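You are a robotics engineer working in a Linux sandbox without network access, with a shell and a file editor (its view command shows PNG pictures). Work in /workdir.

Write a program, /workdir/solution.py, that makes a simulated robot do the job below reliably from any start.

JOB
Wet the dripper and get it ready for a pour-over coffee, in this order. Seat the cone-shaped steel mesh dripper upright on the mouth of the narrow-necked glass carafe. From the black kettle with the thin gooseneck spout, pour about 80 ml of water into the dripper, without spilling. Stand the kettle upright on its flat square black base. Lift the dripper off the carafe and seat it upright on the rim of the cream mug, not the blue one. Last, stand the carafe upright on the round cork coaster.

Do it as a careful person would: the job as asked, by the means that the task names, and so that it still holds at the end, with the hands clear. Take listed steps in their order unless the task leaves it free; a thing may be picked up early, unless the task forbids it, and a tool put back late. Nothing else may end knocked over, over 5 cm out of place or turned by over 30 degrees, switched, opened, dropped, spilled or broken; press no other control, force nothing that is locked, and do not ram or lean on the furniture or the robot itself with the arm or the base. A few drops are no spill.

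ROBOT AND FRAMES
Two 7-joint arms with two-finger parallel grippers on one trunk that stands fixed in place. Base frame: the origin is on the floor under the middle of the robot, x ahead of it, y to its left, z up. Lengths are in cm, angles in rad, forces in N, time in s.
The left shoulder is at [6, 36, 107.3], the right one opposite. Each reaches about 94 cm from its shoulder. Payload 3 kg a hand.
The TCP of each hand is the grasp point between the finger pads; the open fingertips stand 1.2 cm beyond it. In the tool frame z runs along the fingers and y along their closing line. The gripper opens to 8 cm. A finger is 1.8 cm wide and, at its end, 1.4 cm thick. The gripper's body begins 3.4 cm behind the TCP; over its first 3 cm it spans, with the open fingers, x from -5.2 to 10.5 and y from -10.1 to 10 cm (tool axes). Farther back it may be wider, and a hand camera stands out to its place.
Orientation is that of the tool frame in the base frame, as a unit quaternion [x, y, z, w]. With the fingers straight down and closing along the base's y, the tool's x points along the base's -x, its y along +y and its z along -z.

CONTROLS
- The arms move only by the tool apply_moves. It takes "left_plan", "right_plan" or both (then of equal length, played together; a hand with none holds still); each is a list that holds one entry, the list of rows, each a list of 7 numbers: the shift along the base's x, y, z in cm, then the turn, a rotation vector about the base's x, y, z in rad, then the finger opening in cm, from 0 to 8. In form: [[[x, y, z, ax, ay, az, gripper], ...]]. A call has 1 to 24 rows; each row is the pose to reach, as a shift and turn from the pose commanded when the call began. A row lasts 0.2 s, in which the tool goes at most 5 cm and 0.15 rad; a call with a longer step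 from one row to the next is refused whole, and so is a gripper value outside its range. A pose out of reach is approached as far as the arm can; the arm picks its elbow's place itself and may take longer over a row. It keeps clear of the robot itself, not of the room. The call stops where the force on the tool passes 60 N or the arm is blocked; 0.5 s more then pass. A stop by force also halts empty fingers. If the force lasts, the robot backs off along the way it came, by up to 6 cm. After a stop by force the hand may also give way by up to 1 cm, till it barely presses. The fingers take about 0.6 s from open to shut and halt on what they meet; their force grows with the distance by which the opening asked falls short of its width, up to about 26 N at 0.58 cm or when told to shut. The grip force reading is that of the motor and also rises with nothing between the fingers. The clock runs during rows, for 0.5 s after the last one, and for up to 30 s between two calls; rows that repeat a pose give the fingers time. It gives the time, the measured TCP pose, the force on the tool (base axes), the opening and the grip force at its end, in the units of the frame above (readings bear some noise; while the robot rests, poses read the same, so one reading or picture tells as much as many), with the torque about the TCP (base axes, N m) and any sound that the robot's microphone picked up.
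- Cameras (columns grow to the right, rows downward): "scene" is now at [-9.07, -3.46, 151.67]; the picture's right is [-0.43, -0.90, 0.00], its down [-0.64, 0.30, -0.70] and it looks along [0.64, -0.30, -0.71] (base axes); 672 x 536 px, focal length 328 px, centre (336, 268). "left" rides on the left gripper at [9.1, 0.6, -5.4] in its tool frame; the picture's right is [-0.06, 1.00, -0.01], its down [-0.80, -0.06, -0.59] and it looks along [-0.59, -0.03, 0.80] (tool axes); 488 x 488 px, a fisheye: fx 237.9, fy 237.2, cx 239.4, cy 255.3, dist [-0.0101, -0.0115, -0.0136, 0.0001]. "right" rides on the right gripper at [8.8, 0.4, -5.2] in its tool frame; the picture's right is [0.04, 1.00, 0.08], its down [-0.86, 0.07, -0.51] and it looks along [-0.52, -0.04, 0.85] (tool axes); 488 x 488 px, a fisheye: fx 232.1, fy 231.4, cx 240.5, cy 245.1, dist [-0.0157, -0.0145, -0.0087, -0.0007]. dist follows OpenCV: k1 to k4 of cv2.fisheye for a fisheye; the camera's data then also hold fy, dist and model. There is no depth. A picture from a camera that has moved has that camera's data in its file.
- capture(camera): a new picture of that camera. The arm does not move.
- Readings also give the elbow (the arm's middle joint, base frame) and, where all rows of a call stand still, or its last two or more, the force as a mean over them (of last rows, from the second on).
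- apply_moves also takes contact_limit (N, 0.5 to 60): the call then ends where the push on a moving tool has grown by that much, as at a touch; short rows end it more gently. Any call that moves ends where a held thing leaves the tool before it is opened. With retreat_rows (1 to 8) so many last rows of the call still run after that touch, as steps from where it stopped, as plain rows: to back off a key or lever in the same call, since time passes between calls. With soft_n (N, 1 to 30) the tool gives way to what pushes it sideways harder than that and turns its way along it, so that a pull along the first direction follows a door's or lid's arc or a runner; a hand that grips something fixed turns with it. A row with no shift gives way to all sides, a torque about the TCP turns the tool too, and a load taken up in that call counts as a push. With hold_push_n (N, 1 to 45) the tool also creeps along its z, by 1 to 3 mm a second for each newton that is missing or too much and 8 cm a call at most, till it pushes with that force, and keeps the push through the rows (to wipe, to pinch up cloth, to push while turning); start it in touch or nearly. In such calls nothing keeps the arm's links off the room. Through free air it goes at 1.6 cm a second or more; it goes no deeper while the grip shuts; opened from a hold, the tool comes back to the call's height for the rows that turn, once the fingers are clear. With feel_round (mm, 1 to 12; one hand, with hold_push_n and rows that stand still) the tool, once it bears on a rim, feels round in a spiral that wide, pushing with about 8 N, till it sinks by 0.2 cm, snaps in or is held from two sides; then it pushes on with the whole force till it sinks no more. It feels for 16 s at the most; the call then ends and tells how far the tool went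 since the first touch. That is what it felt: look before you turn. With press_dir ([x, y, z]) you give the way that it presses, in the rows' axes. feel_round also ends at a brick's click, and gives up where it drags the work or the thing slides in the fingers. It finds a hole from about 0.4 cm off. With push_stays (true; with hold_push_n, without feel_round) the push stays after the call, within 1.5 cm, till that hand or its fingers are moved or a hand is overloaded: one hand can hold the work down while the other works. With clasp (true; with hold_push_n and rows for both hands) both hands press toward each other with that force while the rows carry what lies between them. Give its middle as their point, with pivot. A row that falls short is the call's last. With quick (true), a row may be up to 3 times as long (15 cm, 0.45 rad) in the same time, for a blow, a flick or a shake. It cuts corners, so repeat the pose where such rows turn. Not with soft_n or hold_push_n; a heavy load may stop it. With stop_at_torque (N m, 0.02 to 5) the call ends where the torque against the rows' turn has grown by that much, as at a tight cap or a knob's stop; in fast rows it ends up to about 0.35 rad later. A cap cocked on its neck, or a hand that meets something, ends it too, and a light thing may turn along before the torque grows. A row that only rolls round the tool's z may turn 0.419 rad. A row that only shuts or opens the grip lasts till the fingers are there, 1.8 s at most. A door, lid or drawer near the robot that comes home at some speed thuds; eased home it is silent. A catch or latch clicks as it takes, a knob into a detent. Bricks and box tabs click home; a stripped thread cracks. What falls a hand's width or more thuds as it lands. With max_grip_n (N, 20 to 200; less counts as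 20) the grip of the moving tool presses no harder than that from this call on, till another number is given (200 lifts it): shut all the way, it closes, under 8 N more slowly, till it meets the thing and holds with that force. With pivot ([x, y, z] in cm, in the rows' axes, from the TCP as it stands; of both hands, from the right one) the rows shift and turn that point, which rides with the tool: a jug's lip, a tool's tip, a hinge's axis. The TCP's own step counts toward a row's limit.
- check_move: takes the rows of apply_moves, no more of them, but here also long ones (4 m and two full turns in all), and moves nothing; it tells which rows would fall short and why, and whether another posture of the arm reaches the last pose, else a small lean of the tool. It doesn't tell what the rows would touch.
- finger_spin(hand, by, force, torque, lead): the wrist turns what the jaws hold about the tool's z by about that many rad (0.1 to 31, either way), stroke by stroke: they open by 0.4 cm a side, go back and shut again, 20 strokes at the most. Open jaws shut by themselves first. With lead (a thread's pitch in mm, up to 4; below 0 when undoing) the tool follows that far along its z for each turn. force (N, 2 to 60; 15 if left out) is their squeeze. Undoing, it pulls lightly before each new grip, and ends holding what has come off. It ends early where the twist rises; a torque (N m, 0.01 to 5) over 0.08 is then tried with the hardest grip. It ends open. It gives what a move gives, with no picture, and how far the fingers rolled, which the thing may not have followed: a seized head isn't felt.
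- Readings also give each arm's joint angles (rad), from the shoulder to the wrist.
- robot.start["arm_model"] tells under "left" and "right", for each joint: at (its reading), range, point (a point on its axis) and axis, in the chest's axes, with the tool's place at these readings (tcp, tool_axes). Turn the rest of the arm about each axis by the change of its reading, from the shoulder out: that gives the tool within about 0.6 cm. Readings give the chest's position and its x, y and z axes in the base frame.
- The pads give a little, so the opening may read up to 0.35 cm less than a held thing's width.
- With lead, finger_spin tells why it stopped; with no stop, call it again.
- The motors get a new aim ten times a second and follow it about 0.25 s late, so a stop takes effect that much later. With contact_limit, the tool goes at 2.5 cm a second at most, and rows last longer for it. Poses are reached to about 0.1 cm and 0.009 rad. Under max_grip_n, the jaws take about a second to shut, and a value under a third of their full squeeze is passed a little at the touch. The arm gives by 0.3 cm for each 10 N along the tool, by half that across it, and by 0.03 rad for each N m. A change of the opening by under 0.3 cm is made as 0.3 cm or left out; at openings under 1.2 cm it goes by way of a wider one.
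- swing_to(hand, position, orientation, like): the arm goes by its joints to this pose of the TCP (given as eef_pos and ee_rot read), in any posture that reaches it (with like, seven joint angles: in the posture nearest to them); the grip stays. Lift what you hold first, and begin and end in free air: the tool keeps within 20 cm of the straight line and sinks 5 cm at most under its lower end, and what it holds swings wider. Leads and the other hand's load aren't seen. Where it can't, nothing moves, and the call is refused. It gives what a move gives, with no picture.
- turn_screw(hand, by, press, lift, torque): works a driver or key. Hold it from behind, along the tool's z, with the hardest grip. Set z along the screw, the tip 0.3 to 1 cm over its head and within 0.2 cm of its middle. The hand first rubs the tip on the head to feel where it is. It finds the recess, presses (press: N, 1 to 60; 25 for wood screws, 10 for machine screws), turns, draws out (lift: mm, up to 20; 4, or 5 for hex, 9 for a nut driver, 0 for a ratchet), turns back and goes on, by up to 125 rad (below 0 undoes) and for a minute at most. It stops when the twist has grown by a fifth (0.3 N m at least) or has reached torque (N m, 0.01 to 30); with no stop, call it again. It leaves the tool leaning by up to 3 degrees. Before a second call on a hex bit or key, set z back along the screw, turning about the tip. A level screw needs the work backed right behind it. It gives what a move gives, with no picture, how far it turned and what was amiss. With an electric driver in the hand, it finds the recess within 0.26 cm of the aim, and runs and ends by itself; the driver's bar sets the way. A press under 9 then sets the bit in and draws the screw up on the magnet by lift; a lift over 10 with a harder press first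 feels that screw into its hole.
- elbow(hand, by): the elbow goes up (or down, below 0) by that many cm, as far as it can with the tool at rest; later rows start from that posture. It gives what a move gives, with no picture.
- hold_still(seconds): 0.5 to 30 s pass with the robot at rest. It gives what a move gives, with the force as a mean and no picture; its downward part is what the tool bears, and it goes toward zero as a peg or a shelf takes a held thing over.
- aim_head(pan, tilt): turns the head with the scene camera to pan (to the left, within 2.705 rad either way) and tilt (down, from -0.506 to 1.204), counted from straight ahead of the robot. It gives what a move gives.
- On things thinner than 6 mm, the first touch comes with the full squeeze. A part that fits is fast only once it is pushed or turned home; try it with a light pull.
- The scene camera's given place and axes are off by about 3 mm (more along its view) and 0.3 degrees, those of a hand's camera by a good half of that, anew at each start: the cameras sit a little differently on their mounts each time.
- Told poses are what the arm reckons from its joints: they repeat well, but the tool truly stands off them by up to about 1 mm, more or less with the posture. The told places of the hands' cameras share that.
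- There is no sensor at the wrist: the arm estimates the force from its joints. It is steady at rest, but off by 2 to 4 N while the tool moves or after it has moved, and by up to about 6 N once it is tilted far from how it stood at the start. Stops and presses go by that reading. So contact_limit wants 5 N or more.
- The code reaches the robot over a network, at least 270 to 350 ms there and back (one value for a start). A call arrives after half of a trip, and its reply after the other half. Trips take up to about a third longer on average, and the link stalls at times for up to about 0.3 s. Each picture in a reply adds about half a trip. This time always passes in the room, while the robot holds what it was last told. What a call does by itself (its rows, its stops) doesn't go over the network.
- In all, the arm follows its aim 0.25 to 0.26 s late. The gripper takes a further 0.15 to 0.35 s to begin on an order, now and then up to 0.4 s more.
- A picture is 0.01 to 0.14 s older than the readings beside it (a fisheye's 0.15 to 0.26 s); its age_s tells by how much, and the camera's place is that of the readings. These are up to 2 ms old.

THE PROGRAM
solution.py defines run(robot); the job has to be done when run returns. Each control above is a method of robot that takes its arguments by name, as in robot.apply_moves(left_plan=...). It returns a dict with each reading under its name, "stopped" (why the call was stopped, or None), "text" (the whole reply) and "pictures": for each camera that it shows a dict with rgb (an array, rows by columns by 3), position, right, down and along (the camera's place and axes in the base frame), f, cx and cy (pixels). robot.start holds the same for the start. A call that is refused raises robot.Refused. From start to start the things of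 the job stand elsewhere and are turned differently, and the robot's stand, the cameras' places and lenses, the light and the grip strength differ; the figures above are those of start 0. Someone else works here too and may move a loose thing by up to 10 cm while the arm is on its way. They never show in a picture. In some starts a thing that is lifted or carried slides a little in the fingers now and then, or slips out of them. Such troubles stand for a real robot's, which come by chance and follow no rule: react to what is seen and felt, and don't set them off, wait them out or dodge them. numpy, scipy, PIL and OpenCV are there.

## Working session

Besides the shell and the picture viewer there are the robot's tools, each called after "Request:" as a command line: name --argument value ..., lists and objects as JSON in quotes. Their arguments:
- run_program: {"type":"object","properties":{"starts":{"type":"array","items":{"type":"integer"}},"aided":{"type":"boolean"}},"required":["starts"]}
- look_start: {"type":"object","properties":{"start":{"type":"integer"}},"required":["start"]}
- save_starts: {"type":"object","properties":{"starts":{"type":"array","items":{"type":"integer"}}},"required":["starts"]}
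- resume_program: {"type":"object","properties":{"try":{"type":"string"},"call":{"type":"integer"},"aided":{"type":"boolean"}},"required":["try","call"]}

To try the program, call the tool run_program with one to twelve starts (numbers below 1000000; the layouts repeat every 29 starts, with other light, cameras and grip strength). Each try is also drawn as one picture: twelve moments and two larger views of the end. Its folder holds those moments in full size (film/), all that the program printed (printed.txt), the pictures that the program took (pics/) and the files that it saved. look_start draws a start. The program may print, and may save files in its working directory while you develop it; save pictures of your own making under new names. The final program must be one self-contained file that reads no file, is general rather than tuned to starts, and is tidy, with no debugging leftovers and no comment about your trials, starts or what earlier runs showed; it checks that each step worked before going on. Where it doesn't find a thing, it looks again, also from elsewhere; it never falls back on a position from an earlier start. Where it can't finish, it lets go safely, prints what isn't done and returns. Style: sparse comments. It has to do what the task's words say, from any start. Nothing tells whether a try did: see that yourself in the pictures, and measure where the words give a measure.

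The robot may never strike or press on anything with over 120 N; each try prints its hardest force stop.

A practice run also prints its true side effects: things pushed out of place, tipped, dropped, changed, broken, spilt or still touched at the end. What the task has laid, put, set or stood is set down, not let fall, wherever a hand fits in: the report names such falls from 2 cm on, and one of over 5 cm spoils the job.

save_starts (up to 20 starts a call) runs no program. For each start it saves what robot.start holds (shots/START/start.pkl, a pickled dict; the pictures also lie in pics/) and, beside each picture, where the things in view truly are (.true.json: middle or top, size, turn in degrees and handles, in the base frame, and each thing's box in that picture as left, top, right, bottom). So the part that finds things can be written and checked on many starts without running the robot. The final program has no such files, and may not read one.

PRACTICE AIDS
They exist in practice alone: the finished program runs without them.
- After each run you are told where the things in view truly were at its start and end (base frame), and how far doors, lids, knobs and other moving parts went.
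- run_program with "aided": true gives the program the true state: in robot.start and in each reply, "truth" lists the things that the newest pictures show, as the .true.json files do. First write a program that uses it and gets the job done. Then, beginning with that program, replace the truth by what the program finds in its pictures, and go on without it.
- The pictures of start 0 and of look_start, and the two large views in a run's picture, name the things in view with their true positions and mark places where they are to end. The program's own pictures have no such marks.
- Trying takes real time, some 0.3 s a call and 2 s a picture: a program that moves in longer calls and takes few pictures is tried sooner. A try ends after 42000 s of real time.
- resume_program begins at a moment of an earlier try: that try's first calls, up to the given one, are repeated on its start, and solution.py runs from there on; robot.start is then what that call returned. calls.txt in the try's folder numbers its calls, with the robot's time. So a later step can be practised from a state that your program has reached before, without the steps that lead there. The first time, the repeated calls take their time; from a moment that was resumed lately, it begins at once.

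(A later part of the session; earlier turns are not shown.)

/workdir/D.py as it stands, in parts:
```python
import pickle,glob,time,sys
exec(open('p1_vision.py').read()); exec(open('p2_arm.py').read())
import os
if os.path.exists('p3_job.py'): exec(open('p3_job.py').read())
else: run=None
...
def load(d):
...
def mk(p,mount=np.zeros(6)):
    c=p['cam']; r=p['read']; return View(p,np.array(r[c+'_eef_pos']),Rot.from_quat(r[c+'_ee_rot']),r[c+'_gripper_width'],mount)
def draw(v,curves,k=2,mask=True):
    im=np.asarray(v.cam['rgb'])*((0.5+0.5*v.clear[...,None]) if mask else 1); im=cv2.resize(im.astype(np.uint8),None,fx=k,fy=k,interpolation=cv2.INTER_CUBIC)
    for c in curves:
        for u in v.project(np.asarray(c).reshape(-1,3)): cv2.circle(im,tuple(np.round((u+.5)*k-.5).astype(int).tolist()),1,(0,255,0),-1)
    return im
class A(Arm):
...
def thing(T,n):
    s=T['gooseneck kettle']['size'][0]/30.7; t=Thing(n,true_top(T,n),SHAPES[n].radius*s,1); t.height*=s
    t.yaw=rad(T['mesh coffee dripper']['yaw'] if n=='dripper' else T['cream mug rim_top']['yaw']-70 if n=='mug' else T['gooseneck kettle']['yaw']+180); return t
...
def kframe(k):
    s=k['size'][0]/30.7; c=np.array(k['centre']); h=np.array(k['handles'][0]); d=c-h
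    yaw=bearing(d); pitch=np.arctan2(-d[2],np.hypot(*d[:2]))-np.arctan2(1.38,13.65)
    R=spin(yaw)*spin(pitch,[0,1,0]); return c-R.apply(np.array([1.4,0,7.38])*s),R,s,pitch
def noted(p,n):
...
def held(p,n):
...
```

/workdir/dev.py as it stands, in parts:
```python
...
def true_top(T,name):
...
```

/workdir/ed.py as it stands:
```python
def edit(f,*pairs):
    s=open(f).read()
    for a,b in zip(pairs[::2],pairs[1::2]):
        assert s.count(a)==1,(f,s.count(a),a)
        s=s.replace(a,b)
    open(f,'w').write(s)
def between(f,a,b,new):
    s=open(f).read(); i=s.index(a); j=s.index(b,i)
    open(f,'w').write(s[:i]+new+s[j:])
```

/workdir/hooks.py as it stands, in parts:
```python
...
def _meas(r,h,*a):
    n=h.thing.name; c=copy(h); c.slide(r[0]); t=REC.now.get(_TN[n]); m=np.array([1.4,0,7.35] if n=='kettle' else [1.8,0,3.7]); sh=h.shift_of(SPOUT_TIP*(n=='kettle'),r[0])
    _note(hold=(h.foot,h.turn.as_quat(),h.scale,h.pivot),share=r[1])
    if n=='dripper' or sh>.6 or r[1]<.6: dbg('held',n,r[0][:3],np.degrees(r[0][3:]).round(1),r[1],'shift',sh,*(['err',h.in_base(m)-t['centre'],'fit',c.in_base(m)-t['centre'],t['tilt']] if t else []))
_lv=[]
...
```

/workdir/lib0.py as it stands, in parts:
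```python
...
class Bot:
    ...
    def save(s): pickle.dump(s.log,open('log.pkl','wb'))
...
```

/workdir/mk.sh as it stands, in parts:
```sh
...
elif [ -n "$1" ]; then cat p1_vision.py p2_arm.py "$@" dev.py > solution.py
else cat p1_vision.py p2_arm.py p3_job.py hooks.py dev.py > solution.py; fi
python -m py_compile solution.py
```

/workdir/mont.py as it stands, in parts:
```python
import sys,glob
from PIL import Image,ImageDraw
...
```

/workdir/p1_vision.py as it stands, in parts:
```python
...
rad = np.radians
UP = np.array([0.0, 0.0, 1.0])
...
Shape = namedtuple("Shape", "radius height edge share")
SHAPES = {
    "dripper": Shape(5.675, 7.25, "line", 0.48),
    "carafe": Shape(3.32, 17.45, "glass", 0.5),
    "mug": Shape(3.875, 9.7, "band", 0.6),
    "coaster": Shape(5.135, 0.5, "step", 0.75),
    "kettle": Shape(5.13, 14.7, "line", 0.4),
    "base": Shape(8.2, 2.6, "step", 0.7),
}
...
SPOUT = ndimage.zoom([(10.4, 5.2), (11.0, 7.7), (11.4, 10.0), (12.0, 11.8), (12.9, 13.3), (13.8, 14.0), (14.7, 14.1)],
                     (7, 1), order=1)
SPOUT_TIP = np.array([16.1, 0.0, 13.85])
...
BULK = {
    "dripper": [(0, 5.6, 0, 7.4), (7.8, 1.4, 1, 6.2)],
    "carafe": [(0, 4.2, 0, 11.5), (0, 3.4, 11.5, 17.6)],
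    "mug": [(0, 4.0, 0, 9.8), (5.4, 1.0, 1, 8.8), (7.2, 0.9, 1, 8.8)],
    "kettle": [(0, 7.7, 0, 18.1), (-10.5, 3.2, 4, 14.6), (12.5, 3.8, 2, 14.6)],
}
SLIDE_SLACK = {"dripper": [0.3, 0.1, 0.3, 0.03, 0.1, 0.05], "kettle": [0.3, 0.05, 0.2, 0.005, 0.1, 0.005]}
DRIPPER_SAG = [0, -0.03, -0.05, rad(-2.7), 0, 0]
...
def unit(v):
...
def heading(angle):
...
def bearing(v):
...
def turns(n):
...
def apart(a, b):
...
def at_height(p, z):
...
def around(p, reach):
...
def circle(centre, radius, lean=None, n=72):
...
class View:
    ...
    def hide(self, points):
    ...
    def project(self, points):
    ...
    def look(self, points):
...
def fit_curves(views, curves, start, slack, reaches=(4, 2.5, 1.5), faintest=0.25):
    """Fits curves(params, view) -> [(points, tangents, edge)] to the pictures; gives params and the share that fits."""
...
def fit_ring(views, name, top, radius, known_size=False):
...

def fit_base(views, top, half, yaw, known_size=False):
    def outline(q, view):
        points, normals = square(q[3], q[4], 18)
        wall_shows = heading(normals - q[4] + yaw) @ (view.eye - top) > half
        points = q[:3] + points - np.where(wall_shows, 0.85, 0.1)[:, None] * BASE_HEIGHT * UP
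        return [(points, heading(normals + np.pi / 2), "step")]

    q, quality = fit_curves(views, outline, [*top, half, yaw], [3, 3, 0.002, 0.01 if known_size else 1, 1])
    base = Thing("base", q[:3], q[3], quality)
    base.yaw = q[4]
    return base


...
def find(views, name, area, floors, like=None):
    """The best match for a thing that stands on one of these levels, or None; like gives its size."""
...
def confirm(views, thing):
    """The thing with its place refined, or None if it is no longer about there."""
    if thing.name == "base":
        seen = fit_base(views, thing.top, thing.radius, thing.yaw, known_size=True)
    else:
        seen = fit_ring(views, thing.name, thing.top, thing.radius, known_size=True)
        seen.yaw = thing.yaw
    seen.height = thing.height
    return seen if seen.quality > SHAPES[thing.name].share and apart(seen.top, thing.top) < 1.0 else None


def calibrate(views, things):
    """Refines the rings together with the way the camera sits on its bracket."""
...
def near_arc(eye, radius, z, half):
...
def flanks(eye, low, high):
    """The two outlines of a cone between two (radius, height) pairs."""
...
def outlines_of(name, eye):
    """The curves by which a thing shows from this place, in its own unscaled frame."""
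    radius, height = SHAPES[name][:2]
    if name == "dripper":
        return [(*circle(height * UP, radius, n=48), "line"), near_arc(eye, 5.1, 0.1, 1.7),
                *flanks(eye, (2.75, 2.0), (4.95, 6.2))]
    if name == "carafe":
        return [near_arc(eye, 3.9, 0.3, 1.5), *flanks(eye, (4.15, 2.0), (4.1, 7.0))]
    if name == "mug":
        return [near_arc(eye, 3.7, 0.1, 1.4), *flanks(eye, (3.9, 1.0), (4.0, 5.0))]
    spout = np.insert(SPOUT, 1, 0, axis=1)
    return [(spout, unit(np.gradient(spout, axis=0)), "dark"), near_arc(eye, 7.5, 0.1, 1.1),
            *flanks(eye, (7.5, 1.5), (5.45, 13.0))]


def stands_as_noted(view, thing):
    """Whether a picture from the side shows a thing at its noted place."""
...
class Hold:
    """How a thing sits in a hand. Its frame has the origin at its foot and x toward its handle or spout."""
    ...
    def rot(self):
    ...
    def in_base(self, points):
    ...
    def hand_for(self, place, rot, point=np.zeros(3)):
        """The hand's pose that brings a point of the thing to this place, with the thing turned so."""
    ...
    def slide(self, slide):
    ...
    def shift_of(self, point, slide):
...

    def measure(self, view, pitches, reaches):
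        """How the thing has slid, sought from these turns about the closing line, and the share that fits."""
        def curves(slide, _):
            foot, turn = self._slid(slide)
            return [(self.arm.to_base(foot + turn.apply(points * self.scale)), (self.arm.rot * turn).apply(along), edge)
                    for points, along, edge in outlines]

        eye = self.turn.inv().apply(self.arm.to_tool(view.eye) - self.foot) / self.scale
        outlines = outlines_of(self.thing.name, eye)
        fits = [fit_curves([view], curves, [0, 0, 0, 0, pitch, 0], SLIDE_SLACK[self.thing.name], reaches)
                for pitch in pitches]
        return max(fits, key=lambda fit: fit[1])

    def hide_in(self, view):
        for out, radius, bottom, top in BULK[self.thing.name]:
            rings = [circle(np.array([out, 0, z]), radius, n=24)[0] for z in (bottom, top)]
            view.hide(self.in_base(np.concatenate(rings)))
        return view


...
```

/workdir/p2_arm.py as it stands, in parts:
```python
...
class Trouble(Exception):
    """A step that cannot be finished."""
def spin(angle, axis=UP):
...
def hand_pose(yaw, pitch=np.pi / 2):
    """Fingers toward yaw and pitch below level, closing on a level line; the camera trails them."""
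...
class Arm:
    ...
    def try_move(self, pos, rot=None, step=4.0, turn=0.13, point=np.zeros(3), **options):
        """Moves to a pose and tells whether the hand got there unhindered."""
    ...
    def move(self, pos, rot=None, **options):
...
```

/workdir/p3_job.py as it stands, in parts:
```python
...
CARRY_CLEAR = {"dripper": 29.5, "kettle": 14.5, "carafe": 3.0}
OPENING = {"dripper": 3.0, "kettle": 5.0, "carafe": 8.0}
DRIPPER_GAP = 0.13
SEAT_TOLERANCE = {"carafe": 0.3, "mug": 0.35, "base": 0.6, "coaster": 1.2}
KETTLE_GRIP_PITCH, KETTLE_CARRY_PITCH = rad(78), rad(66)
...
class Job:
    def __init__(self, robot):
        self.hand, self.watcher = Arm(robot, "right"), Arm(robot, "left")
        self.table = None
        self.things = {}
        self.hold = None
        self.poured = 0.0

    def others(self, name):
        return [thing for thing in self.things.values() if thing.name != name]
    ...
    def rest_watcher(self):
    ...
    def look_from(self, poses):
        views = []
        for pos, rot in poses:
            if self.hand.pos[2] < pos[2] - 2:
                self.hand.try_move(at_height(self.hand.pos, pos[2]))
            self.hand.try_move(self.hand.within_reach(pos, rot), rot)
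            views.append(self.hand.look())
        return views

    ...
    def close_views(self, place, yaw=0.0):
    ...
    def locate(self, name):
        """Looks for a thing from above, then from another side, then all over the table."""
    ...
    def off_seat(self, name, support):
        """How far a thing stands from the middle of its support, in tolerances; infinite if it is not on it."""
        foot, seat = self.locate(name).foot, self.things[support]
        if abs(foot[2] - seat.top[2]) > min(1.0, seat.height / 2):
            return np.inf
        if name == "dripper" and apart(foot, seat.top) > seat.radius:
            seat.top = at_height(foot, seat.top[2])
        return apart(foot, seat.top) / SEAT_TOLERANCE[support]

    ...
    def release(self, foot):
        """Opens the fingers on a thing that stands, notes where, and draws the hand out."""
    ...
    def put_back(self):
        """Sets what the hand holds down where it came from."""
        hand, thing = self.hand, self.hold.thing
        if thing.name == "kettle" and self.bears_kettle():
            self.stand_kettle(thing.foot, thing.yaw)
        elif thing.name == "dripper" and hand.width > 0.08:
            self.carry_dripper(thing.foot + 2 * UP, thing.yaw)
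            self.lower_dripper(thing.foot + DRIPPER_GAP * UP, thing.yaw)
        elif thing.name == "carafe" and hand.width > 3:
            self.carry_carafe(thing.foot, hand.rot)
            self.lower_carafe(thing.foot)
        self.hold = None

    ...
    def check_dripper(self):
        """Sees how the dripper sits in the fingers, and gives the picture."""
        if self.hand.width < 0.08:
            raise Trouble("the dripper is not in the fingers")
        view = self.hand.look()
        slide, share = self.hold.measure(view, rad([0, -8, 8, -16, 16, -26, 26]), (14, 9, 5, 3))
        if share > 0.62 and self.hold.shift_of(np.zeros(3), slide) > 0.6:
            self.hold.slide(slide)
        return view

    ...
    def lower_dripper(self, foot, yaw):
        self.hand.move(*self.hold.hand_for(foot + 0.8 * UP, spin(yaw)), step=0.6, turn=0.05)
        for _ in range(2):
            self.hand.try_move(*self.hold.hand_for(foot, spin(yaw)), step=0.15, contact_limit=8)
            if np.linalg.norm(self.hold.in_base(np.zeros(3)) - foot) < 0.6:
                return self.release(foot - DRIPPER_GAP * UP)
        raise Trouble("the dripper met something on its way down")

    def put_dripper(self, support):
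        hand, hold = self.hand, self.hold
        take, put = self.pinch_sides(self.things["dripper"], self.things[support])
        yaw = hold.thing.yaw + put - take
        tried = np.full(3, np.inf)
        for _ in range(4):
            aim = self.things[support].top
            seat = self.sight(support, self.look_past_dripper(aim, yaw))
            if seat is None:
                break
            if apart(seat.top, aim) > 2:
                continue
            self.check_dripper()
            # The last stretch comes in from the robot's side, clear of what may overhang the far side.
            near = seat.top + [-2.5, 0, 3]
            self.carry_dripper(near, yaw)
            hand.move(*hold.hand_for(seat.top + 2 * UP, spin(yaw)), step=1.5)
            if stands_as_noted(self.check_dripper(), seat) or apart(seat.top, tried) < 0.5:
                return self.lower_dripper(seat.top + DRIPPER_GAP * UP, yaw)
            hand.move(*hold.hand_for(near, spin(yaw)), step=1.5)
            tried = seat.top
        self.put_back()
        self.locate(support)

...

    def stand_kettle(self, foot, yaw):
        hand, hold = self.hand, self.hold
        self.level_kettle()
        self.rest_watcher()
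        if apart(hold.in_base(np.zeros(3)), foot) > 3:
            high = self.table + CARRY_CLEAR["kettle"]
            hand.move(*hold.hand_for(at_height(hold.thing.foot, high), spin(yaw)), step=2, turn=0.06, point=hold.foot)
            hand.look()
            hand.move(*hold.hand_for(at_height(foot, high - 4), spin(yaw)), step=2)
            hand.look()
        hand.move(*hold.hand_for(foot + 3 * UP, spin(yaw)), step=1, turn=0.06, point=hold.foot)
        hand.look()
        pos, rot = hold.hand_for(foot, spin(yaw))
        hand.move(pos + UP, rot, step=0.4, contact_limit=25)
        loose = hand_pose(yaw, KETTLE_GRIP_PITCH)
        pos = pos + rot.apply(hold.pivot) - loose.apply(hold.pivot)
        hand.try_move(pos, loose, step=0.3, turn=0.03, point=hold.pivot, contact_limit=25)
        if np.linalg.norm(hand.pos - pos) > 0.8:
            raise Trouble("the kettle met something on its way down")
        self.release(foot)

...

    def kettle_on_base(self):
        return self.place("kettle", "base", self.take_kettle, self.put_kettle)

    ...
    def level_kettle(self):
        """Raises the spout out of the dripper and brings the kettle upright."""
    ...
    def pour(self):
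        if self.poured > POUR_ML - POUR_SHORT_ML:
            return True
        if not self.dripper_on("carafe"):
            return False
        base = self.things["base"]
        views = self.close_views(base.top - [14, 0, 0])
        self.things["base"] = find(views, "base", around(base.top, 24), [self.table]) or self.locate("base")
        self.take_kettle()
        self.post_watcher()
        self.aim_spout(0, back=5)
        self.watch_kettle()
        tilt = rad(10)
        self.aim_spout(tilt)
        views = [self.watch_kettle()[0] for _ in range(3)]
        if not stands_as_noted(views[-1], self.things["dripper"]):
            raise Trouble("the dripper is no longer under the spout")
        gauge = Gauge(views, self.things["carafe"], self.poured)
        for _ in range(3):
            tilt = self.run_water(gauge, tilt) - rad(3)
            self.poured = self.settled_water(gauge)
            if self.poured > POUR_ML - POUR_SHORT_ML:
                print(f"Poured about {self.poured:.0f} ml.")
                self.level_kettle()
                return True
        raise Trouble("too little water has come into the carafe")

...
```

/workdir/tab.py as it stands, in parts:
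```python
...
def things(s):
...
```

View /workdir/pics/v.png

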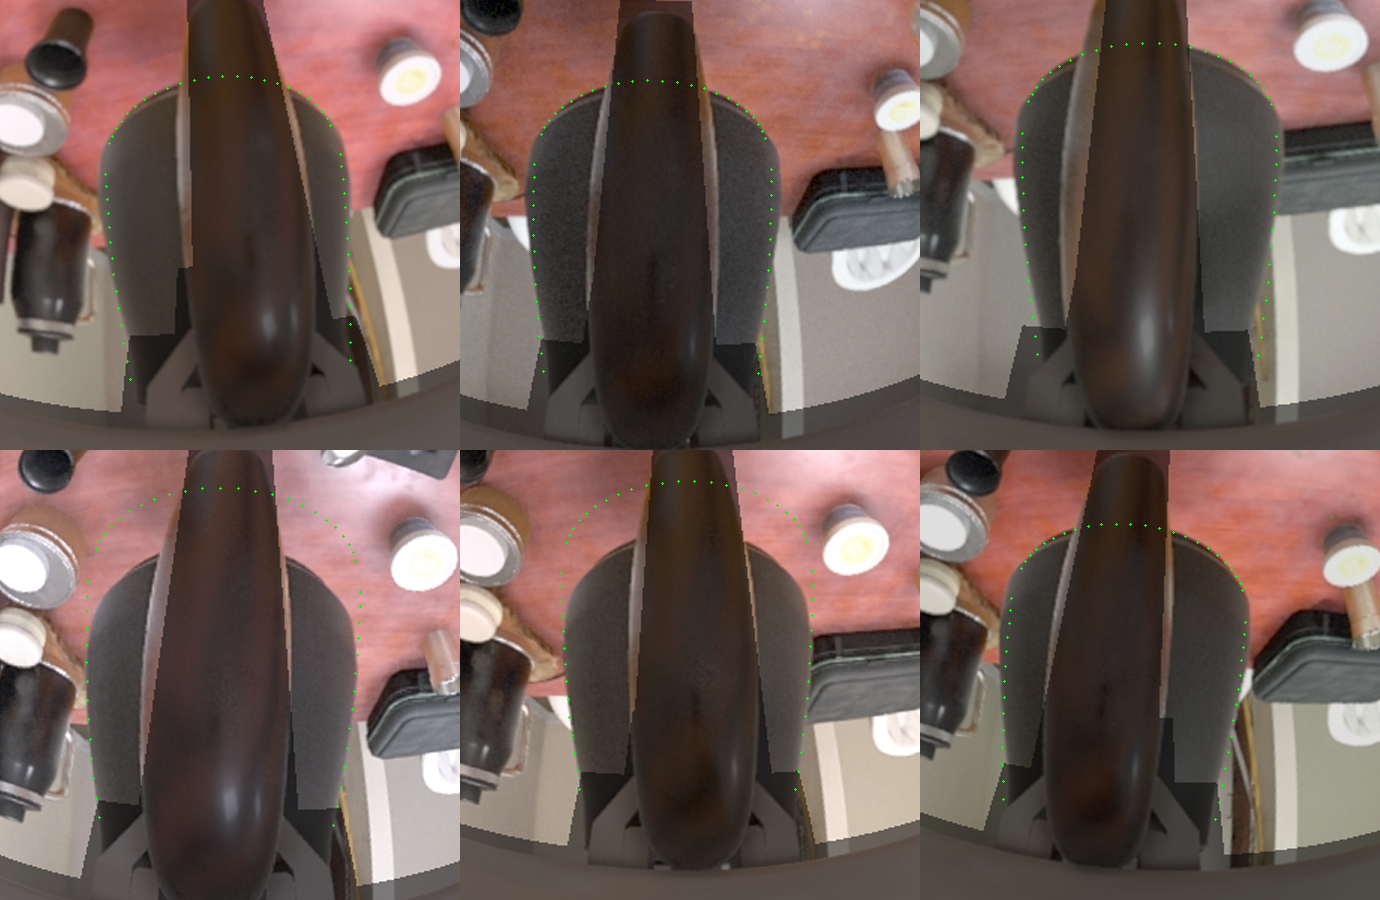

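```bash
cd /workdir && cat > t33.py <<'E'
from D import *
E={}
for d in sorted(glob.glob('runs/018_*')):
    L=load(d)
    for nm,p in (('own',[p for p in L if p['tag']=='stand_kettle'][-3]),('left',[p for p in L if p['tag']=='pour' and p['cam']=='left'][-1])):
        v=mk(p,p['mount']); f,R,s,pitch=kframe(p['now']['gooseneck kettle']); eye=R.inv().apply(v.eye-f)/s
        if nm=='own': v.hide(f+R.apply(s*np.array(list(product((-13,-7),(-1.4,1.4),(2,15))),float)))
        def cur(q,_):
            return [(f+R.apply(pt*s+[0,q[3],0]),R.apply(a),e) for pt,a,e in [near_arc(eye,q[0],.1,1.1),*flanks(eye,(q[1],1.5),(q[2],13))]]
        q,sh=fit_curves([v],cur,[7.5,7.65,5.6,0],[1,1,1,.3],(7,4,2),.6); E.setdefault(nm,[]).append([*q,sh,p['held'][2][0]/s,p['held'][2][2]/s])
for k,v in E.items(): v=np.array(v); print(k,v.mean(0),v.std(0))
E
python t33.py
```

```text
own [7.16 8.03 5.29 0.   0.82 1.   1.  ] [0.04 0.13 0.24 0.05 0.05 0.   0.01]
left [6.6  7.84 5.34 0.07 0.81 1.   1.  ] [0.4  0.28 0.56 0.24 0.1  0.   0.01]
```

```bash
cd /workdir && python - <<'E'
from ed import *
edit('p1_vision.py','''near_arc(eye, 7.5, 0.1, 1.1),
            *flanks(eye, (7.5, 1.5), (5.45, 13.0))]''','''near_arc(eye, 7.15, 0.1, 1.1),
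            *flanks(eye, (7.7, 3.0), (5.55, 12.0))]''')
E
cat > t34.py <<'E'
from D import *
import D
E={}; new=D.outlines_of
def old(name,eye): return [new(name,eye)[0],near_arc(eye,7.5,.1,1.1),*flanks(eye,(7.5,1.5),(5.45,13.0))]
S0=list(SLIDE_SLACK['kettle'])
for d in sorted(glob.glob('runs/018_*')):
    L=load(d); P=[p for p in L if p['tag']=='stand_kettle'][-3:]; g=[p for p in L if p['tag']=='take_kettle'][-1]
    W=[[p for p in L if p['tag']==t and p['cam']=='left'][k] for t,k in (('pour',-4),('pour',-1),('run_water',-1))]
    for i,p in enumerate(P+W):
        v=mk(p,p['mount']); f,R,s,pitch=kframe(p['now']['gooseneck kettle']); h=held(p,'kettle'); Y=spin(bearing(R.apply([1,0,0]))).inv()
        h0=Hold(A(g),noted(g,'kettle'),h.pivot); h0.slide([0,0,0,0,rad(12),0]); h0.arm=h.arm
        pt=SPOUT_TIP*(i>2)
        err=lambda h:np.r_[Y.apply(h.in_base(pt)-f-R.apply(pt*s)),np.degrees(-np.arcsin(h.rot.apply([1,0,0])[2])-pitch)]
        if i<3:
            D.outlines_of=lambda n,e:new(n,e)[1:]
            v.hide(h0.in_base(np.array(list(product((-13,-7),(-1.3,1.3),(2,15))),float)))
            for nm,sl in (('pure',[.01,.05,.01,.005,.2,.005]),('all',S0)):
                SLIDE_SLACK['kettle']=sl; c=copy(h0); q,sh=c.measure(v,rad(np.arange(-4,15,3)),(6,3,2)); c.slide(q); E.setdefault(nm+str(i),[]).append(np.r_[err(c),sh])
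        else:
            SLIDE_SLACK['kettle']=S0
            for nm,fn in(('old',old),('new',new)):
                D.outlines_of=fn; c=copy(h0); q,sh=c.measure(v,rad(np.arange(-8,17,2)),(4,2.5,2)); c.slide(q); E.setdefault(nm+str(i),[]).append(np.r_[err(c),sh])
for k,v in E.items(): v=np.array(v); print(k,v.mean(0),v.std(0),'xmax',np.abs(v[:,0]).max().round(2),'min %.2f'%v[:,-1].min())
E
python t34.py
```

```text
pure0 [-0.23  0.03  0.02  0.41  0.71] [0.68 0.08 0.36 3.38 0.04] xmax 2.25 min 0.64
all0 [-0.04  0.01 -0.04  0.99  0.85] [0.07 0.06 0.04 0.7  0.06] xmax 0.16 min 0.78
pure1 [ 0.13  0.01  0.2  -1.07  0.67] [0.12 0.06 0.1  0.62 0.08] xmax 0.31 min 0.52
all1 [-0.2   0.01 -0.15  2.21  0.83] [0.57 0.06 0.37 2.57 0.07] xmax 1.67 min 0.76
pure2 [ 0.05  0.03  0.14 -0.73  0.69] [0.39 0.09 0.21 1.35 0.09] xmax 0.86 min 0.56
all2 [ 0.08  0.03 -0.02  1.09  0.88] [0.22 0.07 0.07 1.08 0.05] xmax 0.46 min 0.79
old3 [ 0.14 -0.14  0.07  0.56  0.8 ] [0.25 0.24 0.22 0.7  0.06] xmax 0.51 min 0.70
new3 [ 0.14 -0.13  0.07  0.5   0.81] [0.27 0.25 0.22 0.87 0.07] xmax 0.46 min 0.67
old4 [ 0.04 -0.2   0.01  0.59  0.84] [0.2  0.18 0.19 1.07 0.02] xmax 0.38 min 0.80
new4 [ 0.01 -0.22 -0.03  0.67  0.84] [0.25 0.18 0.18 0.72 0.05] xmax 0.52 min 0.75
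old5 [-0.14 -0.09 -0.25  1.    0.81] [0.24 0.27 0.26 1.06 0.05] xmax 0.62 min 0.75
new5 [-0.2  -0.16 -0.27  1.46  0.87] [0.22 0.23 0.25 0.65 0.05] xmax 0.62 min 0.78
```

```bash
cd /workdir
python - <<'E'
from ed import *
edit('p1_vision.py','''    spout = np.insert(SPOUT, 1, 0, axis=1)
    return [(spout, unit(np.gradient(spout, axis=0)), "dark"), near_arc(eye, 7.15, 0.1, 1.1),
            *flanks(eye, (7.7, 3.0), (5.55, 12.0))]''','''    body = [near_arc(eye, 7.15, 0.1, 1.1), *flanks(eye, (7.7, 3.0), (5.55, 12.0))]
    spout = np.insert(SPOUT, 1, 0, axis=1)
    return body if eye[0] < -abs(eye[1]) else body + [(spout, unit(np.gradient(spout, axis=0)), "dark")]''',
'def measure(self, view, pitches, reaches):','def measure(self, view, pitches, reaches, faintest=0.25):',
'SLIDE_SLACK[self.thing.name], reaches)','SLIDE_SLACK[self.thing.name], reaches, faintest)',
'def fit_base(views, top, half, yaw, known_size=False):','def fit_base(views, top, half, yaw, known_size=False, faintest=0.25):',
'''0.01 if known_size else 1, 1])''','''0.01 if known_size else 1, 1],
                            faintest=faintest)''')
E
cat > t35.py <<'E'
from D import *
E={}; rng=np.random.default_rng(0); BOX=np.array(list(product((-13,-7),(-1.3,1.3),(2,15))),float)
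for d in sorted(glob.glob('runs/018_*')):
    L=load(d); P=[p for p in L if p['tag']=='stand_kettle'][-3:]
    for i,p in enumerate(P[:2]):
        f,R,s,pitch=kframe(p['now']['gooseneck kettle']); Y=spin(bearing(R.apply([1,0,0]))).inv()
        for off in (0,-6,-11):
            v=mk(p,p['mount']); h=held(p,'kettle'); h.slide([0,0,0,0,rad(off),0]); v.hide(h.in_base(BOX))
            for ft in (.25,.6,1.):
                c=copy(h); q,sh=c.measure(v,rad(np.arange(-6,17,2)),(5,3,2),ft); c.slide(q); E.setdefault('k%d %.2f'%(i,ft),[]).append(np.r_[Y.apply(c.in_base(np.zeros(3))-f),sh])
    h=held(p,'kettle'); v=mk(p,p['mount']); v.hide(h.in_base(BOX)); v.hide(h.in_base(np.concatenate([circle(z*UP,7.7,n=24)[0] for z in (0,18)]))); B=noted(p,'base')
    for ft in (.25,.7):
        c=fit_base([v],B.top,B.radius,B.yaw,True,ft); E.setdefault('base %.2f'%ft,[]).append([apart(c.top,B.top),c.quality])
        for a in turns(8):
            t=B.top+rng.uniform(2,8)*heading(a); c=fit_base([v],t,B.radius,B.yaw,True,ft); E.setdefault('moved %.2f'%ft,[]).append([apart(c.top,t),c.quality])
for k,v in E.items(): v=np.array(v); print(k,v.mean(0),v.std(0),'xmax',np.abs(v[:,0]).max().round(2),'share',np.percentile(v[:,-1],[0,10,90,100]))
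E
python t35.py
cat > t36.py <<'E'
from D import *
E={}
for d in sorted(glob.glob('runs/018_*')):
    L=load(d); P=[p for p in L if p['tag'].startswith('locate')]
    for a,b in zip(P[::2],P[1::2]):
        n=a['tag'].split()[1]
        if n not in('dripper','kettle','carafe'): continue
        t=noted(a,n); tt=true_top(b['T'],n); V=[mk(p,p['mount']) for p in(a,b)]; c=confirm(V,t)
        if c is None: continue
        key=n+' %.0f'%(np.round((tt[2]-a['table']-t.height)/2.5)); row=[(c.top-tt)[2]]
        for sl in ([3,3,1,.001],[3,3,1,.02],[3,3,1,1]):
            q,_=fit_curves(V,lambda q,_:[(*circle(q[:3],q[3]),SHAPES[n].edge)],[*c.top,t.radius],sl); row.append(q[2]-tt[2])
        E.setdefault(key,[]).append(row)
for k,v in sorted(E.items()): v=np.array(v); print(k,len(v),v.mean(0),v.std(0),np.abs(v).max(0))
E
python t36.py
```

```text
k0 0.25 [-0.03  0.   -0.02  0.88] [0.24 0.06 0.21 0.07] xmax 1.18 share [0.72 0.77 0.95 0.95]
k0 0.60 [-0.08  0.   -0.06  0.87] [0.07 0.05 0.07 0.07] xmax 0.21 share [0.7  0.77 0.95 0.95]
k0 1.00 [-0.07  0.   -0.07  0.86] [0.08 0.05 0.07 0.07] xmax 0.21 share [0.7  0.75 0.95 0.95]
k1 0.25 [-0.12  0.   -0.07  0.84] [0.43 0.05 0.27 0.05] xmax 1.73 share [0.73 0.78 0.91 0.91]
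k1 0.60 [-0.02  0.   -0.01  0.83] [0.11 0.05 0.1  0.06] xmax 0.24 share [0.71 0.74 0.9  0.91]
k1 1.00 [0.02 0.   0.03 0.8 ] [0.13 0.05 0.12 0.07] xmax 0.24 share [0.68 0.71 0.88 0.91]
base 0.25 [0.09 0.91] [0.05 0.07] xmax 0.23 share [0.82 0.82 1.   1.  ]
moved 0.25 [0.33 0.41] [0.19 0.13] xmax 0.9 share [0.14 0.25 0.6  0.71]
base 0.70 [0.09 0.91] [0.05 0.07] xmax 0.23 share [0.82 0.82 1.   1.  ]
moved 0.70 [0.38 0.14] [0.24 0.15] xmax 1.08 share [0.   0.02 0.37 0.58]
carafe -0 7 [0.04 0.14 0.14 0.13] [0.02 0.07 0.07 0.08] [0.07 0.28 0.28 0.28]
carafe 0 22 [0.   0.07 0.06 0.06] [0.08 0.1  0.11 0.11] [0.15 0.24 0.25 0.25]
dripper -0 7 [0.08 0.07 0.07 0.07] [0.07 0.09 0.08 0.09] [0.18 0.24 0.24 0.23]
dripper 0 3 [-0.06 -0.06 -0.03  0.01] [0.01 0.01 0.02 0.04] [0.07 0.08 0.06 0.06]
dripper 4 20 [-0.1  -0.19 -0.12 -0.  ] [0.08 0.15 0.13 0.1 ] [0.25 0.49 0.39 0.21]
dripper 7 33 [-0.15 -0.07 -0.02  0.04] [0.07 0.09 0.08 0.09] [0.25 0.26 0.16 0.26]
kettle -0 3 [0.13 0.14 0.18 0.21] [0.06 0.12 0.12 0.12] [0.2  0.25 0.3  0.34]
kettle 0 8 [-0.09  0.02  0.07  0.11] [0.03 0.05 0.05 0.06] [0.14 0.14 0.19 0.23]
kettle 1 20 [0.04 0.3  0.29 0.22] [0.08 0.16 0.16 0.14] [0.2  0.64 0.61 0.49]
```

```bash
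cd /workdir && nproc && cat > t37.py <<'E'
from D import *
from multiprocessing import Pool
cv2.setNumThreads(1)
def one(d):
    L=load(d); R=[]; rng=np.random.default_rng(1); m=np.array([1.8,0,3.7])
    for p in L:
        if p['tag']!='check_dripper' or 'mesh coffee dripper' not in p['now']: continue
        v=mk(p,p['mount']); h=Hold(A(p),thing(p['T'],'dripper')); h.foot,q,h.scale,h.pivot=p['hold']; h.turn=Rot.from_quat(q); c0=np.array(p['now']['mesh coffee dripper']['centre'])
        e0=np.linalg.norm(h.in_base(m)-c0)
        if e0>.7: continue
        for sim in (0,1):
            g=copy(h)
            if sim: g.slide([rng.normal()*.3,0,rng.uniform(-.5,0),0,rad(rng.choice([-1,1])*rng.uniform(8,24)),0])
            for ft in (.25,.6):
                q,sh=g.measure(v,rad([0,-8,8,-16,16,-26,26]),(14,9,5,3),ft); c=copy(g); c.slide(q)
                q1,s1=g.measure(v,[0],(6,4,3),ft); c1=copy(g); c1.slide(q1)
                R.append([sim,ft,sh,s1,g.shift_of(np.zeros(3),q),g.shift_of(np.zeros(3),q1),np.linalg.norm(g.in_base(m)-c0),np.linalg.norm(c.in_base(m)-c0),np.linalg.norm(c1.in_base(m)-c0),*(g.in_base(m)-c0),*(c.in_base(m)-c0)])
    return R
with Pool() as P: R=np.array(sum(P.map(one,sorted(glob.glob('runs/01[68]_*'))),[]))
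np.save('/tmp/R.npy',R)
for ft in (.25,.6):
  for sim in (0,1):
    r=R[(R[:,0]==sim)&(R[:,1]==ft)]
    print('ft',ft,'sim',sim,len(r),'share',np.percentile(r[:,2],[0,10,50]),'gain',np.percentile(r[:,2]-r[:,3],[0,10,50,90,100]),'before',np.percentile(r[:,6],[50,90,100]))
    for mg in (-1,0,.05,.1,.15):
        take=(r[:,2]>.6)&(r[:,4]>.6)&(r[:,2]-r[:,3]>mg); e=np.where(take,r[:,7],r[:,6]); print('   ',mg,take.sum(),np.percentile(e,[50,90,97,100]))
E
OMP_NUM_THREADS=1 timeout 570 python t37.py
```

```text
2
ft 0.25 sim 0 149 share [0.66 0.73 0.81] gain [-0.07 -0.01  0.01  0.07  0.16] before [0.35 0.51 0.64]
    -1 5 [0.35 0.51 0.62 1.29]
    0 5 [0.35 0.51 0.62 1.29]
    0.05 2 [0.35 0.51 0.61 0.82]
    0.1 1 [0.35 0.51 0.6  0.64]
    0.15 0 [0.35 0.51 0.6  0.64]
ft 0.25 sim 1 149 share [0.61 0.67 0.74] gain [0.05 0.24 0.37 0.5  0.61] before [1.63 2.05 2.39]
    -1 149 [0.35 0.65 0.76 0.88]
    0 149 [0.35 0.65 0.76 0.88]
    0.05 148 [0.36 0.67 0.78 0.88]
    0.1 148 [0.36 0.67 0.78 0.88]
    0.15 143 [0.36 0.63 0.76 1.39]
ft 0.6 sim 0 149 share [0.57 0.65 0.75] gain [-0.07 -0.01  0.03  0.09  0.18] before [0.35 0.51 0.64]
    -1 4 [0.35 0.52 0.62 1.29]
    0 4 [0.35 0.52 0.62 1.29]
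    0.05 3 [0.35 0.51 0.62 0.82]
    0.1 1 [0.35 0.51 0.6  0.64]
    0.15 0 [0.35 0.51 0.6  0.64]
ft 0.6 sim 1 149 share [0.51 0.59 0.68] gain [0.05 0.34 0.46 0.58 0.7 ] before [1.63 2.05 2.39]
    -1 125 [0.37 1.28 1.9  2.23]
    0 125 [0.37 1.28 1.9  2.23]
    0.05 125 [0.37 1.28 1.9  2.23]
    0.1 124 [0.37 1.28 1.9  2.23]
    0.15 122 [0.37 1.28 1.9  2.23]
```

```bash
cd /workdir && python - <<'E'
from ed import *
edit('p1_vision.py','''        seen = fit_ring(views, thing.name, thing.top, thing.radius, known_size=True)
        seen.yaw = thing.yaw
''','''        seen = fit_ring(views, thing.name, thing.top, thing.radius, known_size=True)
        seen.yaw = thing.yaw
        if len(views) > 1:
            free = fit_ring(views, thing.name, thing.top + 0.4 * UP, thing.radius)
            if abs(free.top[2] - seen.top[2]) > 0.65 and free.quality > seen.quality + 0.1:
                seen.top, seen.quality = free.top, free.quality
''','''thing.radius, thing.yaw, known_size=True)''','''thing.radius, thing.yaw, known_size=True)''',
'def fit_base(views, top, half, yaw, known_size=False, faintest=0.25):','def fit_base(views, top, half, yaw, known_size=False):',
'''                            faintest=faintest)''','''                            faintest=0.7 if known_size else 0.25)''',
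'"base": Shape(8.2, 2.6, "step", 0.7)','"base": Shape(8.2, 2.6, "step", 0.68)',
'''    def hide_in(self, view):
        for out, radius, bottom, top in BULK[self.thing.name]:
''','''    def hide_in(self, view, parts=None):
        for out, radius, bottom, top in parts or BULK[self.thing.name]:
''','''SLIDE_SLACK =''','''KETTLE_BODY, KETTLE_GRIP = BULK["kettle"][0], (-12.8, 1.3, 2, 15)
SLIDE_SLACK =''')
edit('p3_job.py','''        if share > 0.62 and self.hold.shift_of(np.zeros(3), slide) > 0.6:
''','''        unmoved = self.hold.measure(view, [0], (6, 4, 3))[1]
        if share > max(0.6, unmoved + 0.1) and self.hold.shift_of(np.zeros(3), slide) > 0.6:
''','self.release(foot - DRIPPER_GAP * UP)','self.release(foot)',
'self.lower_dripper(thing.foot + DRIPPER_GAP * UP, thing.yaw)','self.lower_dripper(thing.foot, thing.yaw)',
'DRIPPER_GAP = 0.13','RIM_BEAD = 0.13','seat.top + DRIPPER_GAP * UP','seat.top + RIM_BEAD * UP',
'min(1.0, seat.height / 2)','min(0.6, seat.height / 2)',
'''        hand.look()
        pivot =''','''        pivot =''',
'''            self.stand_kettle(thing.foot, thing.yaw)
''','''            self.bring_kettle_back(thing.yaw)
            self.lower_kettle(thing.foot, thing.yaw)
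''')
between('p3_job.py','    def stand_kettle(','    def kettle_on_base(','''    def bring_kettle_back(self, yaw):
        """Holds the kettle over the place that it came from, and sees how it hangs in the hand."""
        hand, hold = self.hand, self.hold
        self.level_kettle()
        self.rest_watcher()
        over = at_height(hold.thing.foot, self.table + CARRY_CLEAR["kettle"])
        hand.move(hand.pos + max(0.0, over[2] - hold.in_base(np.zeros(3))[2]) * UP, step=1)
        hand.move(*hold.hand_for(over, spin(yaw)), step=2, turn=0.06, point=hold.foot)
        view = hold.hide_in(hand.look(), [KETTLE_GRIP])
        slide, share = hold.measure(view, rad(np.arange(-6, 17, 2)), (5, 3, 2), faintest=0.7)
        if share > 0.6:
            hold.slide(slide)

    def lower_kettle(self, foot, yaw):
        """Comes down a little from the spout's side, clear of the dial on the base's near corner."""
        hand, hold = self.hand, self.hold
        ahead = heading(yaw)
        hand.move(*hold.hand_for(foot + 3 * UP + 0.6 * ahead, spin(yaw)), step=1, turn=0.06, point=hold.foot)
        pos, rot = hold.hand_for(foot, spin(yaw))
        hand.move(pos + UP + 0.15 * ahead, rot, step=0.4, contact_limit=25)
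        loose = hand_pose(yaw, KETTLE_GRIP_PITCH)
        pos = pos + rot.apply(hold.pivot) - loose.apply(hold.pivot)
        hand.try_move(pos, loose, step=0.3, turn=0.03, point=hold.pivot, contact_limit=25)
        if np.linalg.norm(hand.pos - pos) > 0.8:
            raise Trouble("the kettle met something on its way down")
        self.release(foot)

    def put_kettle(self):
        hand, hold, base = self.hand, self.hold, self.things["base"]
        yaw = bearing(base.top - hand.shoulder) + rad(15)
        self.bring_kettle_back(yaw)
        hand.move(*hold.hand_for(base.top + 8 * UP, spin(yaw)), step=2)
        if self.base_stayed or confirm([hold.hide_in(hand.look(), [KETTLE_BODY, KETTLE_GRIP])], base):
            return self.lower_kettle(base.top, yaw)
        self.put_back()
        self.base_stayed = apart(self.locate_base().top, base.top) < 0.5

    def locate_base(self):
        top = self.things["base"].top
        views = self.close_views(top - [14, 0, 0])
        self.things["base"] = find(views, "base", around(top, 24), [self.table]) or self.locate("base")
        return self.things["base"]

''')
edit('p3_job.py','''        base = self.things["base"]
        views = self.close_views(base.top - [14, 0, 0])
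        self.things["base"] = find(views, "base", around(base.top, 24), [self.table]) or self.locate("base")
''','''        self.locate_base()
''','''        self.poured = 0.0
''','''        self.poured = 0.0
        self.base_stayed = False
''')
edit('hooks.py',"'stand_kettle'","'bring_kettle_back','put_kettle'","if n=='dripper' or sh>.6","if n=='dripper' or REC.tag[:5]=='bring' or sh>.6")
E
for d in runs/018_*; do echo -n "${d:14} "; grep -E " water " $d/log.txt | sed -E 's/( -?[0-2])+ / /' | cut -d' ' -f4- | tr '\n' '|'; grep POURED $d/log.txt | cut -d' ' -f4 | tr '\n' ' '; echo; done; grep -E "^#(9|10|11|12|13|14)[0-9] " runs/018_start139/log.txt | sed 's/  */ /g' | cut -c1-150; cat v.py t16.py | head -40
```

```text
120 34.40 14 16 21 21 26 26 30 32 36 37 39 42 43 44 44 44 45 48 50 57 60 63 64 68 72 74 78 77 78 78 80 69 83 82 82 86|83.46 
127 33.00 17 23 27 33 37 42 45 48 53 57 59 62 65 67 71 76 83|33.00 71 72 80 84|33.00 72 72 84|71.13 71.92 76.34 
128 35.10 13 12 12 16 16 17 18 17 23 27 31 34 36 37 39 42 45 44 43 46 47 53 52 56 58 59 60 61 61 61 63 68 70 77 77 83|76.91 
129 31.40 15 14 16 17 19 24 33 30 38 38 41 44 45 49 53 60 60 64 61 61 70 71 74 83|74.13 
130 32.70 15 17 20 20 25 28 28 33 32 36 40 39 40 40 28 42 50 56 60 64 68 71 77 79 82 83 86|79.15 
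131 34.10 11 15 16 21 20 23 26 26 28 31 31 32 31 31 35 41 41 42 45 48 48 52 53 57 56 57 58 50 57 64 61 62 65 70 70 73 73 73 73 75 68 75 77 82 84|83.28 
132 31.40 3 2 1 1 2 1 2 2 15 19 20 24 29 29 36 35 40 47 49 47 49 51 61 58 60 63 64 67 68 68 70 62 68 73 77 81 87|84.11 
133 33.40 16 20 25 27 37 37 36 42 44 49 49 52 56 56 56 57 59 59 63 64 68 71 77 75 75 75 76 76 66 76 85|79.50 
134 34.40 3 1 1 1 14 17 21 21 24 26 28 32 32 34 38 37 36 37 39 44 48 55 55 61 61 65 67 71 73 74 76 75 76 76 69 67 78 81 84|80.32 
139 31.40 3 2 1 2 3 2 2 3 3 2 3 14 14 14 15 15 15 17 18 20 24 25 27 29 32 32 35 36 36 42 40 41 42 42 40 49 47 62 59 63 67 68 72 74 79 83|78.49 
#100 190s held kettle [0.34 0.03 0.13] [-0.1 -3.4 -0.2] 0.73 shift 1.20 err [ 0.09 -0.25 -0.44] fit [ 0.03 -0.2 -0.14] 3
#104 193s NOT AS NOTED
#104 193s TROUBLE pour the dripper is no longer under the spout
#130 240s locate dripper [-0.08 0.1 -0.1 ] q0.92 yaw 162
#130 240s SEAT dripper carafe 0.08 true [0.09 0.02]
#138 252s locate kettle [ 0.05 0.02 -0.08] q0.86 yaw 33
#141 257s still kettle [ 0.02 0.02 -0.08] q0.57
exec(open('D.py').read())
ims=[]
for a in sys.argv[1:]:
    d,ns,*nm=a.split(':'); L=load(glob.glob('runs/'+d.replace('_','_start'))[0])
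    for n in ns.split(','):
        p=[p for p in L if p['n']<=int(n)][-1]; v=mk(p,p.get('mount',np.zeros(6)))
        cs=[circle(t.top,t.radius,n=24)[0] for t in (thing(p['T'],x) for x in nm)]
        im=draw(v,cs,1.0); cv2.putText(im,'%s #%d'%(d,p['n']),(4,14),0,.5,(255,255,0)); ims.append(im)
while len(ims)%3 and len(ims)>3: ims.append(0*ims[0])
cv2.imwrite('pics/v.png',np.vstack([np.hstack(ims[i:i+3]) for i in range(0,len(ims),3)])[...,::-1])
exec(open('D.py').read())
d=sys.argv[1]; L=load(d); ims=[]
for n in map(int,sys.argv[2:]):
    p=[p for p in L if p['n']<=n][-1]; v=mk(p); c=thing(p['T'],'carafe'); u=v.project(c.foot+16*UP) if p['cam']=='left' else (244,200)
    im=cv2.resize(cv2.getRectSubPix(p['rgb'],(340,340),tuple(map(float,u))),(400,400),interpolation=cv2.INTER_CUBIC); cv2.putText(im,'#%d'%p['n'],(4,14),0,.5,(255,255,0)); ims.append(im)
cv2.imwrite('pics/v.png',np.vstack([np.hstack(ims[i:i+4]) for i in range(0,len(ims),4)])[...,::-1])
print([p['n'] for p in L if p['tag']=='run_water'])
```

```bash
cd /workdir && python t30.py; cat > t38.py <<'E'
from D import *
import D
from PIL import Image
f0=D.fit_curves; last=[]
def spy(*a,**k): r=f0(*a,**k); last[:]=[r,a]; return r
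D.fit_curves=spy; ims=[]
for d in sorted(glob.glob('runs/018_*')):
    L=load(d); out=[]
    for p in L:
        if p['cam']=='left' and p['tag'] in('post_watcher','pour'):
            v=mk(p); ok=stands_as_noted(v,noted(p,'dripper')); out.append('%.2f/%.1f'%(last[0][1],np.linalg.norm(last[0][0])))
            if d[-3:]=='139' and p['n'] in(98,104):
                u=v.project(noted(p,'carafe').top-4*UP)*2; ims.append(cv2.getRectSubPix(draw(v,[c[0] for c in last[1][1](last[0][0],v)],2),(600,700),tuple(map(float,u))))
    print(d[14:],*out)
Image.fromarray(np.hstack(ims)).save('pics/v.png')
E
python t38.py
```

```text
36 79.60138888888888 3.197956945698803
1 -4.92638888888889 2.5193387059766494
3 [-0.25 -3.57] 2.49 const -4.6 2.54 1.0 10.0
4 [-0.09 -3.93] 2.52 const -4.2 2.52 0.9 7.0
5 [-0.35 -2.81] 2.71 const -4.0 2.73 1.8 5.4
6 [-0.6  -1.79] 2.8 const -3.7 2.85 1.1 4.8
8 [-1.1  -0.04] 2.94 const -3.2 3.12 0.6 4.9
10 [-1.56  1.28] 3.07 const -3.2 3.48 0.5 5.0
12 [-1.99  2.51] 3.3 const -3.2 3.87 0.6 4.3
120 0.96/0.2 0.90/0.1 0.94/0.2 0.94/0.1 0.92/0.1
127 0.98/0.6 0.98/0.6 0.96/0.6 0.98/0.6 0.98/0.6
128 0.83/0.6 0.88/0.6 0.92/0.6 0.88/0.6 0.90/0.6
129 0.92/0.4 0.88/0.4 0.87/0.4 0.88/0.4 0.92/0.4
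130 0.96/0.4 0.98/0.4 0.98/0.4 0.98/0.4 0.96/0.4
131 0.87/0.7 0.88/0.7 0.88/0.6 0.87/0.7 0.85/0.6
132 0.94/0.3 0.96/0.3 0.94/0.3 0.92/0.3 0.92/0.3
133 0.96/0.6 0.92/0.5 0.92/0.6 0.94/0.6 0.96/0.5
134 0.90/0.3 0.90/0.3 0.90/0.3 0.90/0.3 0.90/0.3
139 0.62/0.0 0.62/0.1 0.65/0.1 0.63/0.1 0.58/0.2 0.60/0.2 0.62/0.3 0.67/0.2 0.63/0.3 0.63/0.2
```

View /workdir/pics/v.png

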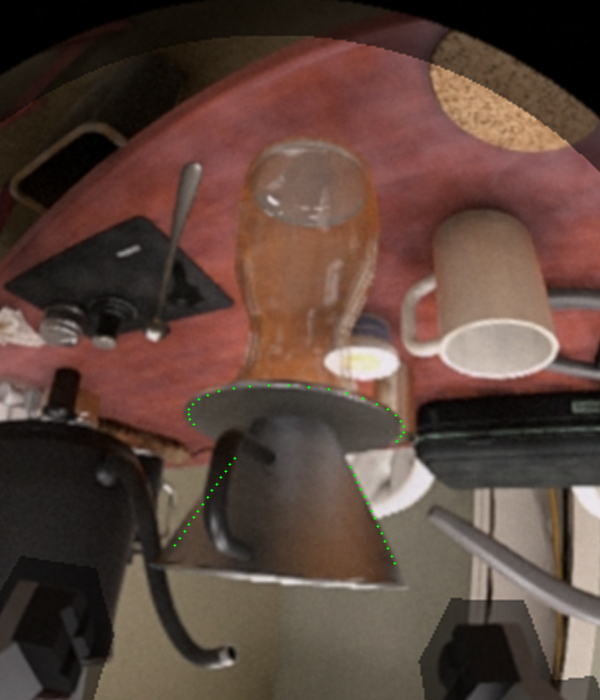

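```bash
cd /workdir && cat > t39.py <<'E'
from D import *
E={}; rng=np.random.default_rng(0)
def san(view,thing,rim,ft):
    scale = thing.scale[[0, 0, 1]]; eye=(view.eye - thing.foot) / scale
    o = [c for c in outlines_of(thing.name,eye) if c[2] == "step" or rim==1]
    if rim==2: o.append((*near_arc(eye,5.675,7.25,1.2)[:2],'line'))
    s,sh=fit_curves([view], lambda q, _: [(thing.foot + q + p * scale, *rest) for p, *rest in o], np.zeros(3), 0.2, (6, 4, 2.5), faintest=ft)
    return sh*(np.linalg.norm(s)<1.2)
for d in sorted(glob.glob('runs/01[68]_*')):
    L=load(d); P=[p for p in L if p['cam']=='left' and p['tag'] in('post_watcher','pour')]
    for p in (P[0],P[-1]):
        v=mk(p); t=noted(p,'dripper') if 'things' in p else thing(p['T'],'dripper')
        if 'things' in p: t.top=t.top+.13*UP
        M=[]
        for a in turns(6): m=copy(t); m.top=t.top+rng.uniform(2.5,8)*heading(a+rng.uniform(0,1)); M.append(m)
        for rim,ft in((0,.7),(0,.45),(1,.7),(2,.7),(2,.45),(1,.45)):
            e=E.setdefault((rim,ft),([],[])); e[0].append(san(v,t,rim,ft)); e[1].extend(san(v,m,rim,ft) for m in M)
for k,(a,b) in E.items(): print(k,np.percentile(a,[0,5,50]),np.percentile(b,[50,90,97,100]))
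E
python t39.py
```

```text
(0, 0.7) [0.65 0.77 0.91] [0.33 0.52 0.6  0.77]
(0, 0.45) [0.65 0.79 0.92] [0.42 0.58 0.65 0.77]
(1, 0.7) [0.49 0.57 0.78] [0.4  0.55 0.66 0.76]
(2, 0.7) [0.68 0.75 0.88] [0.39 0.55 0.62 0.76]
(2, 0.45) [0.7  0.78 0.91] [0.46 0.61 0.67 0.83]
(1, 0.45) [0.49 0.61 0.82] [0.46 0.61 0.7  0.84]
```

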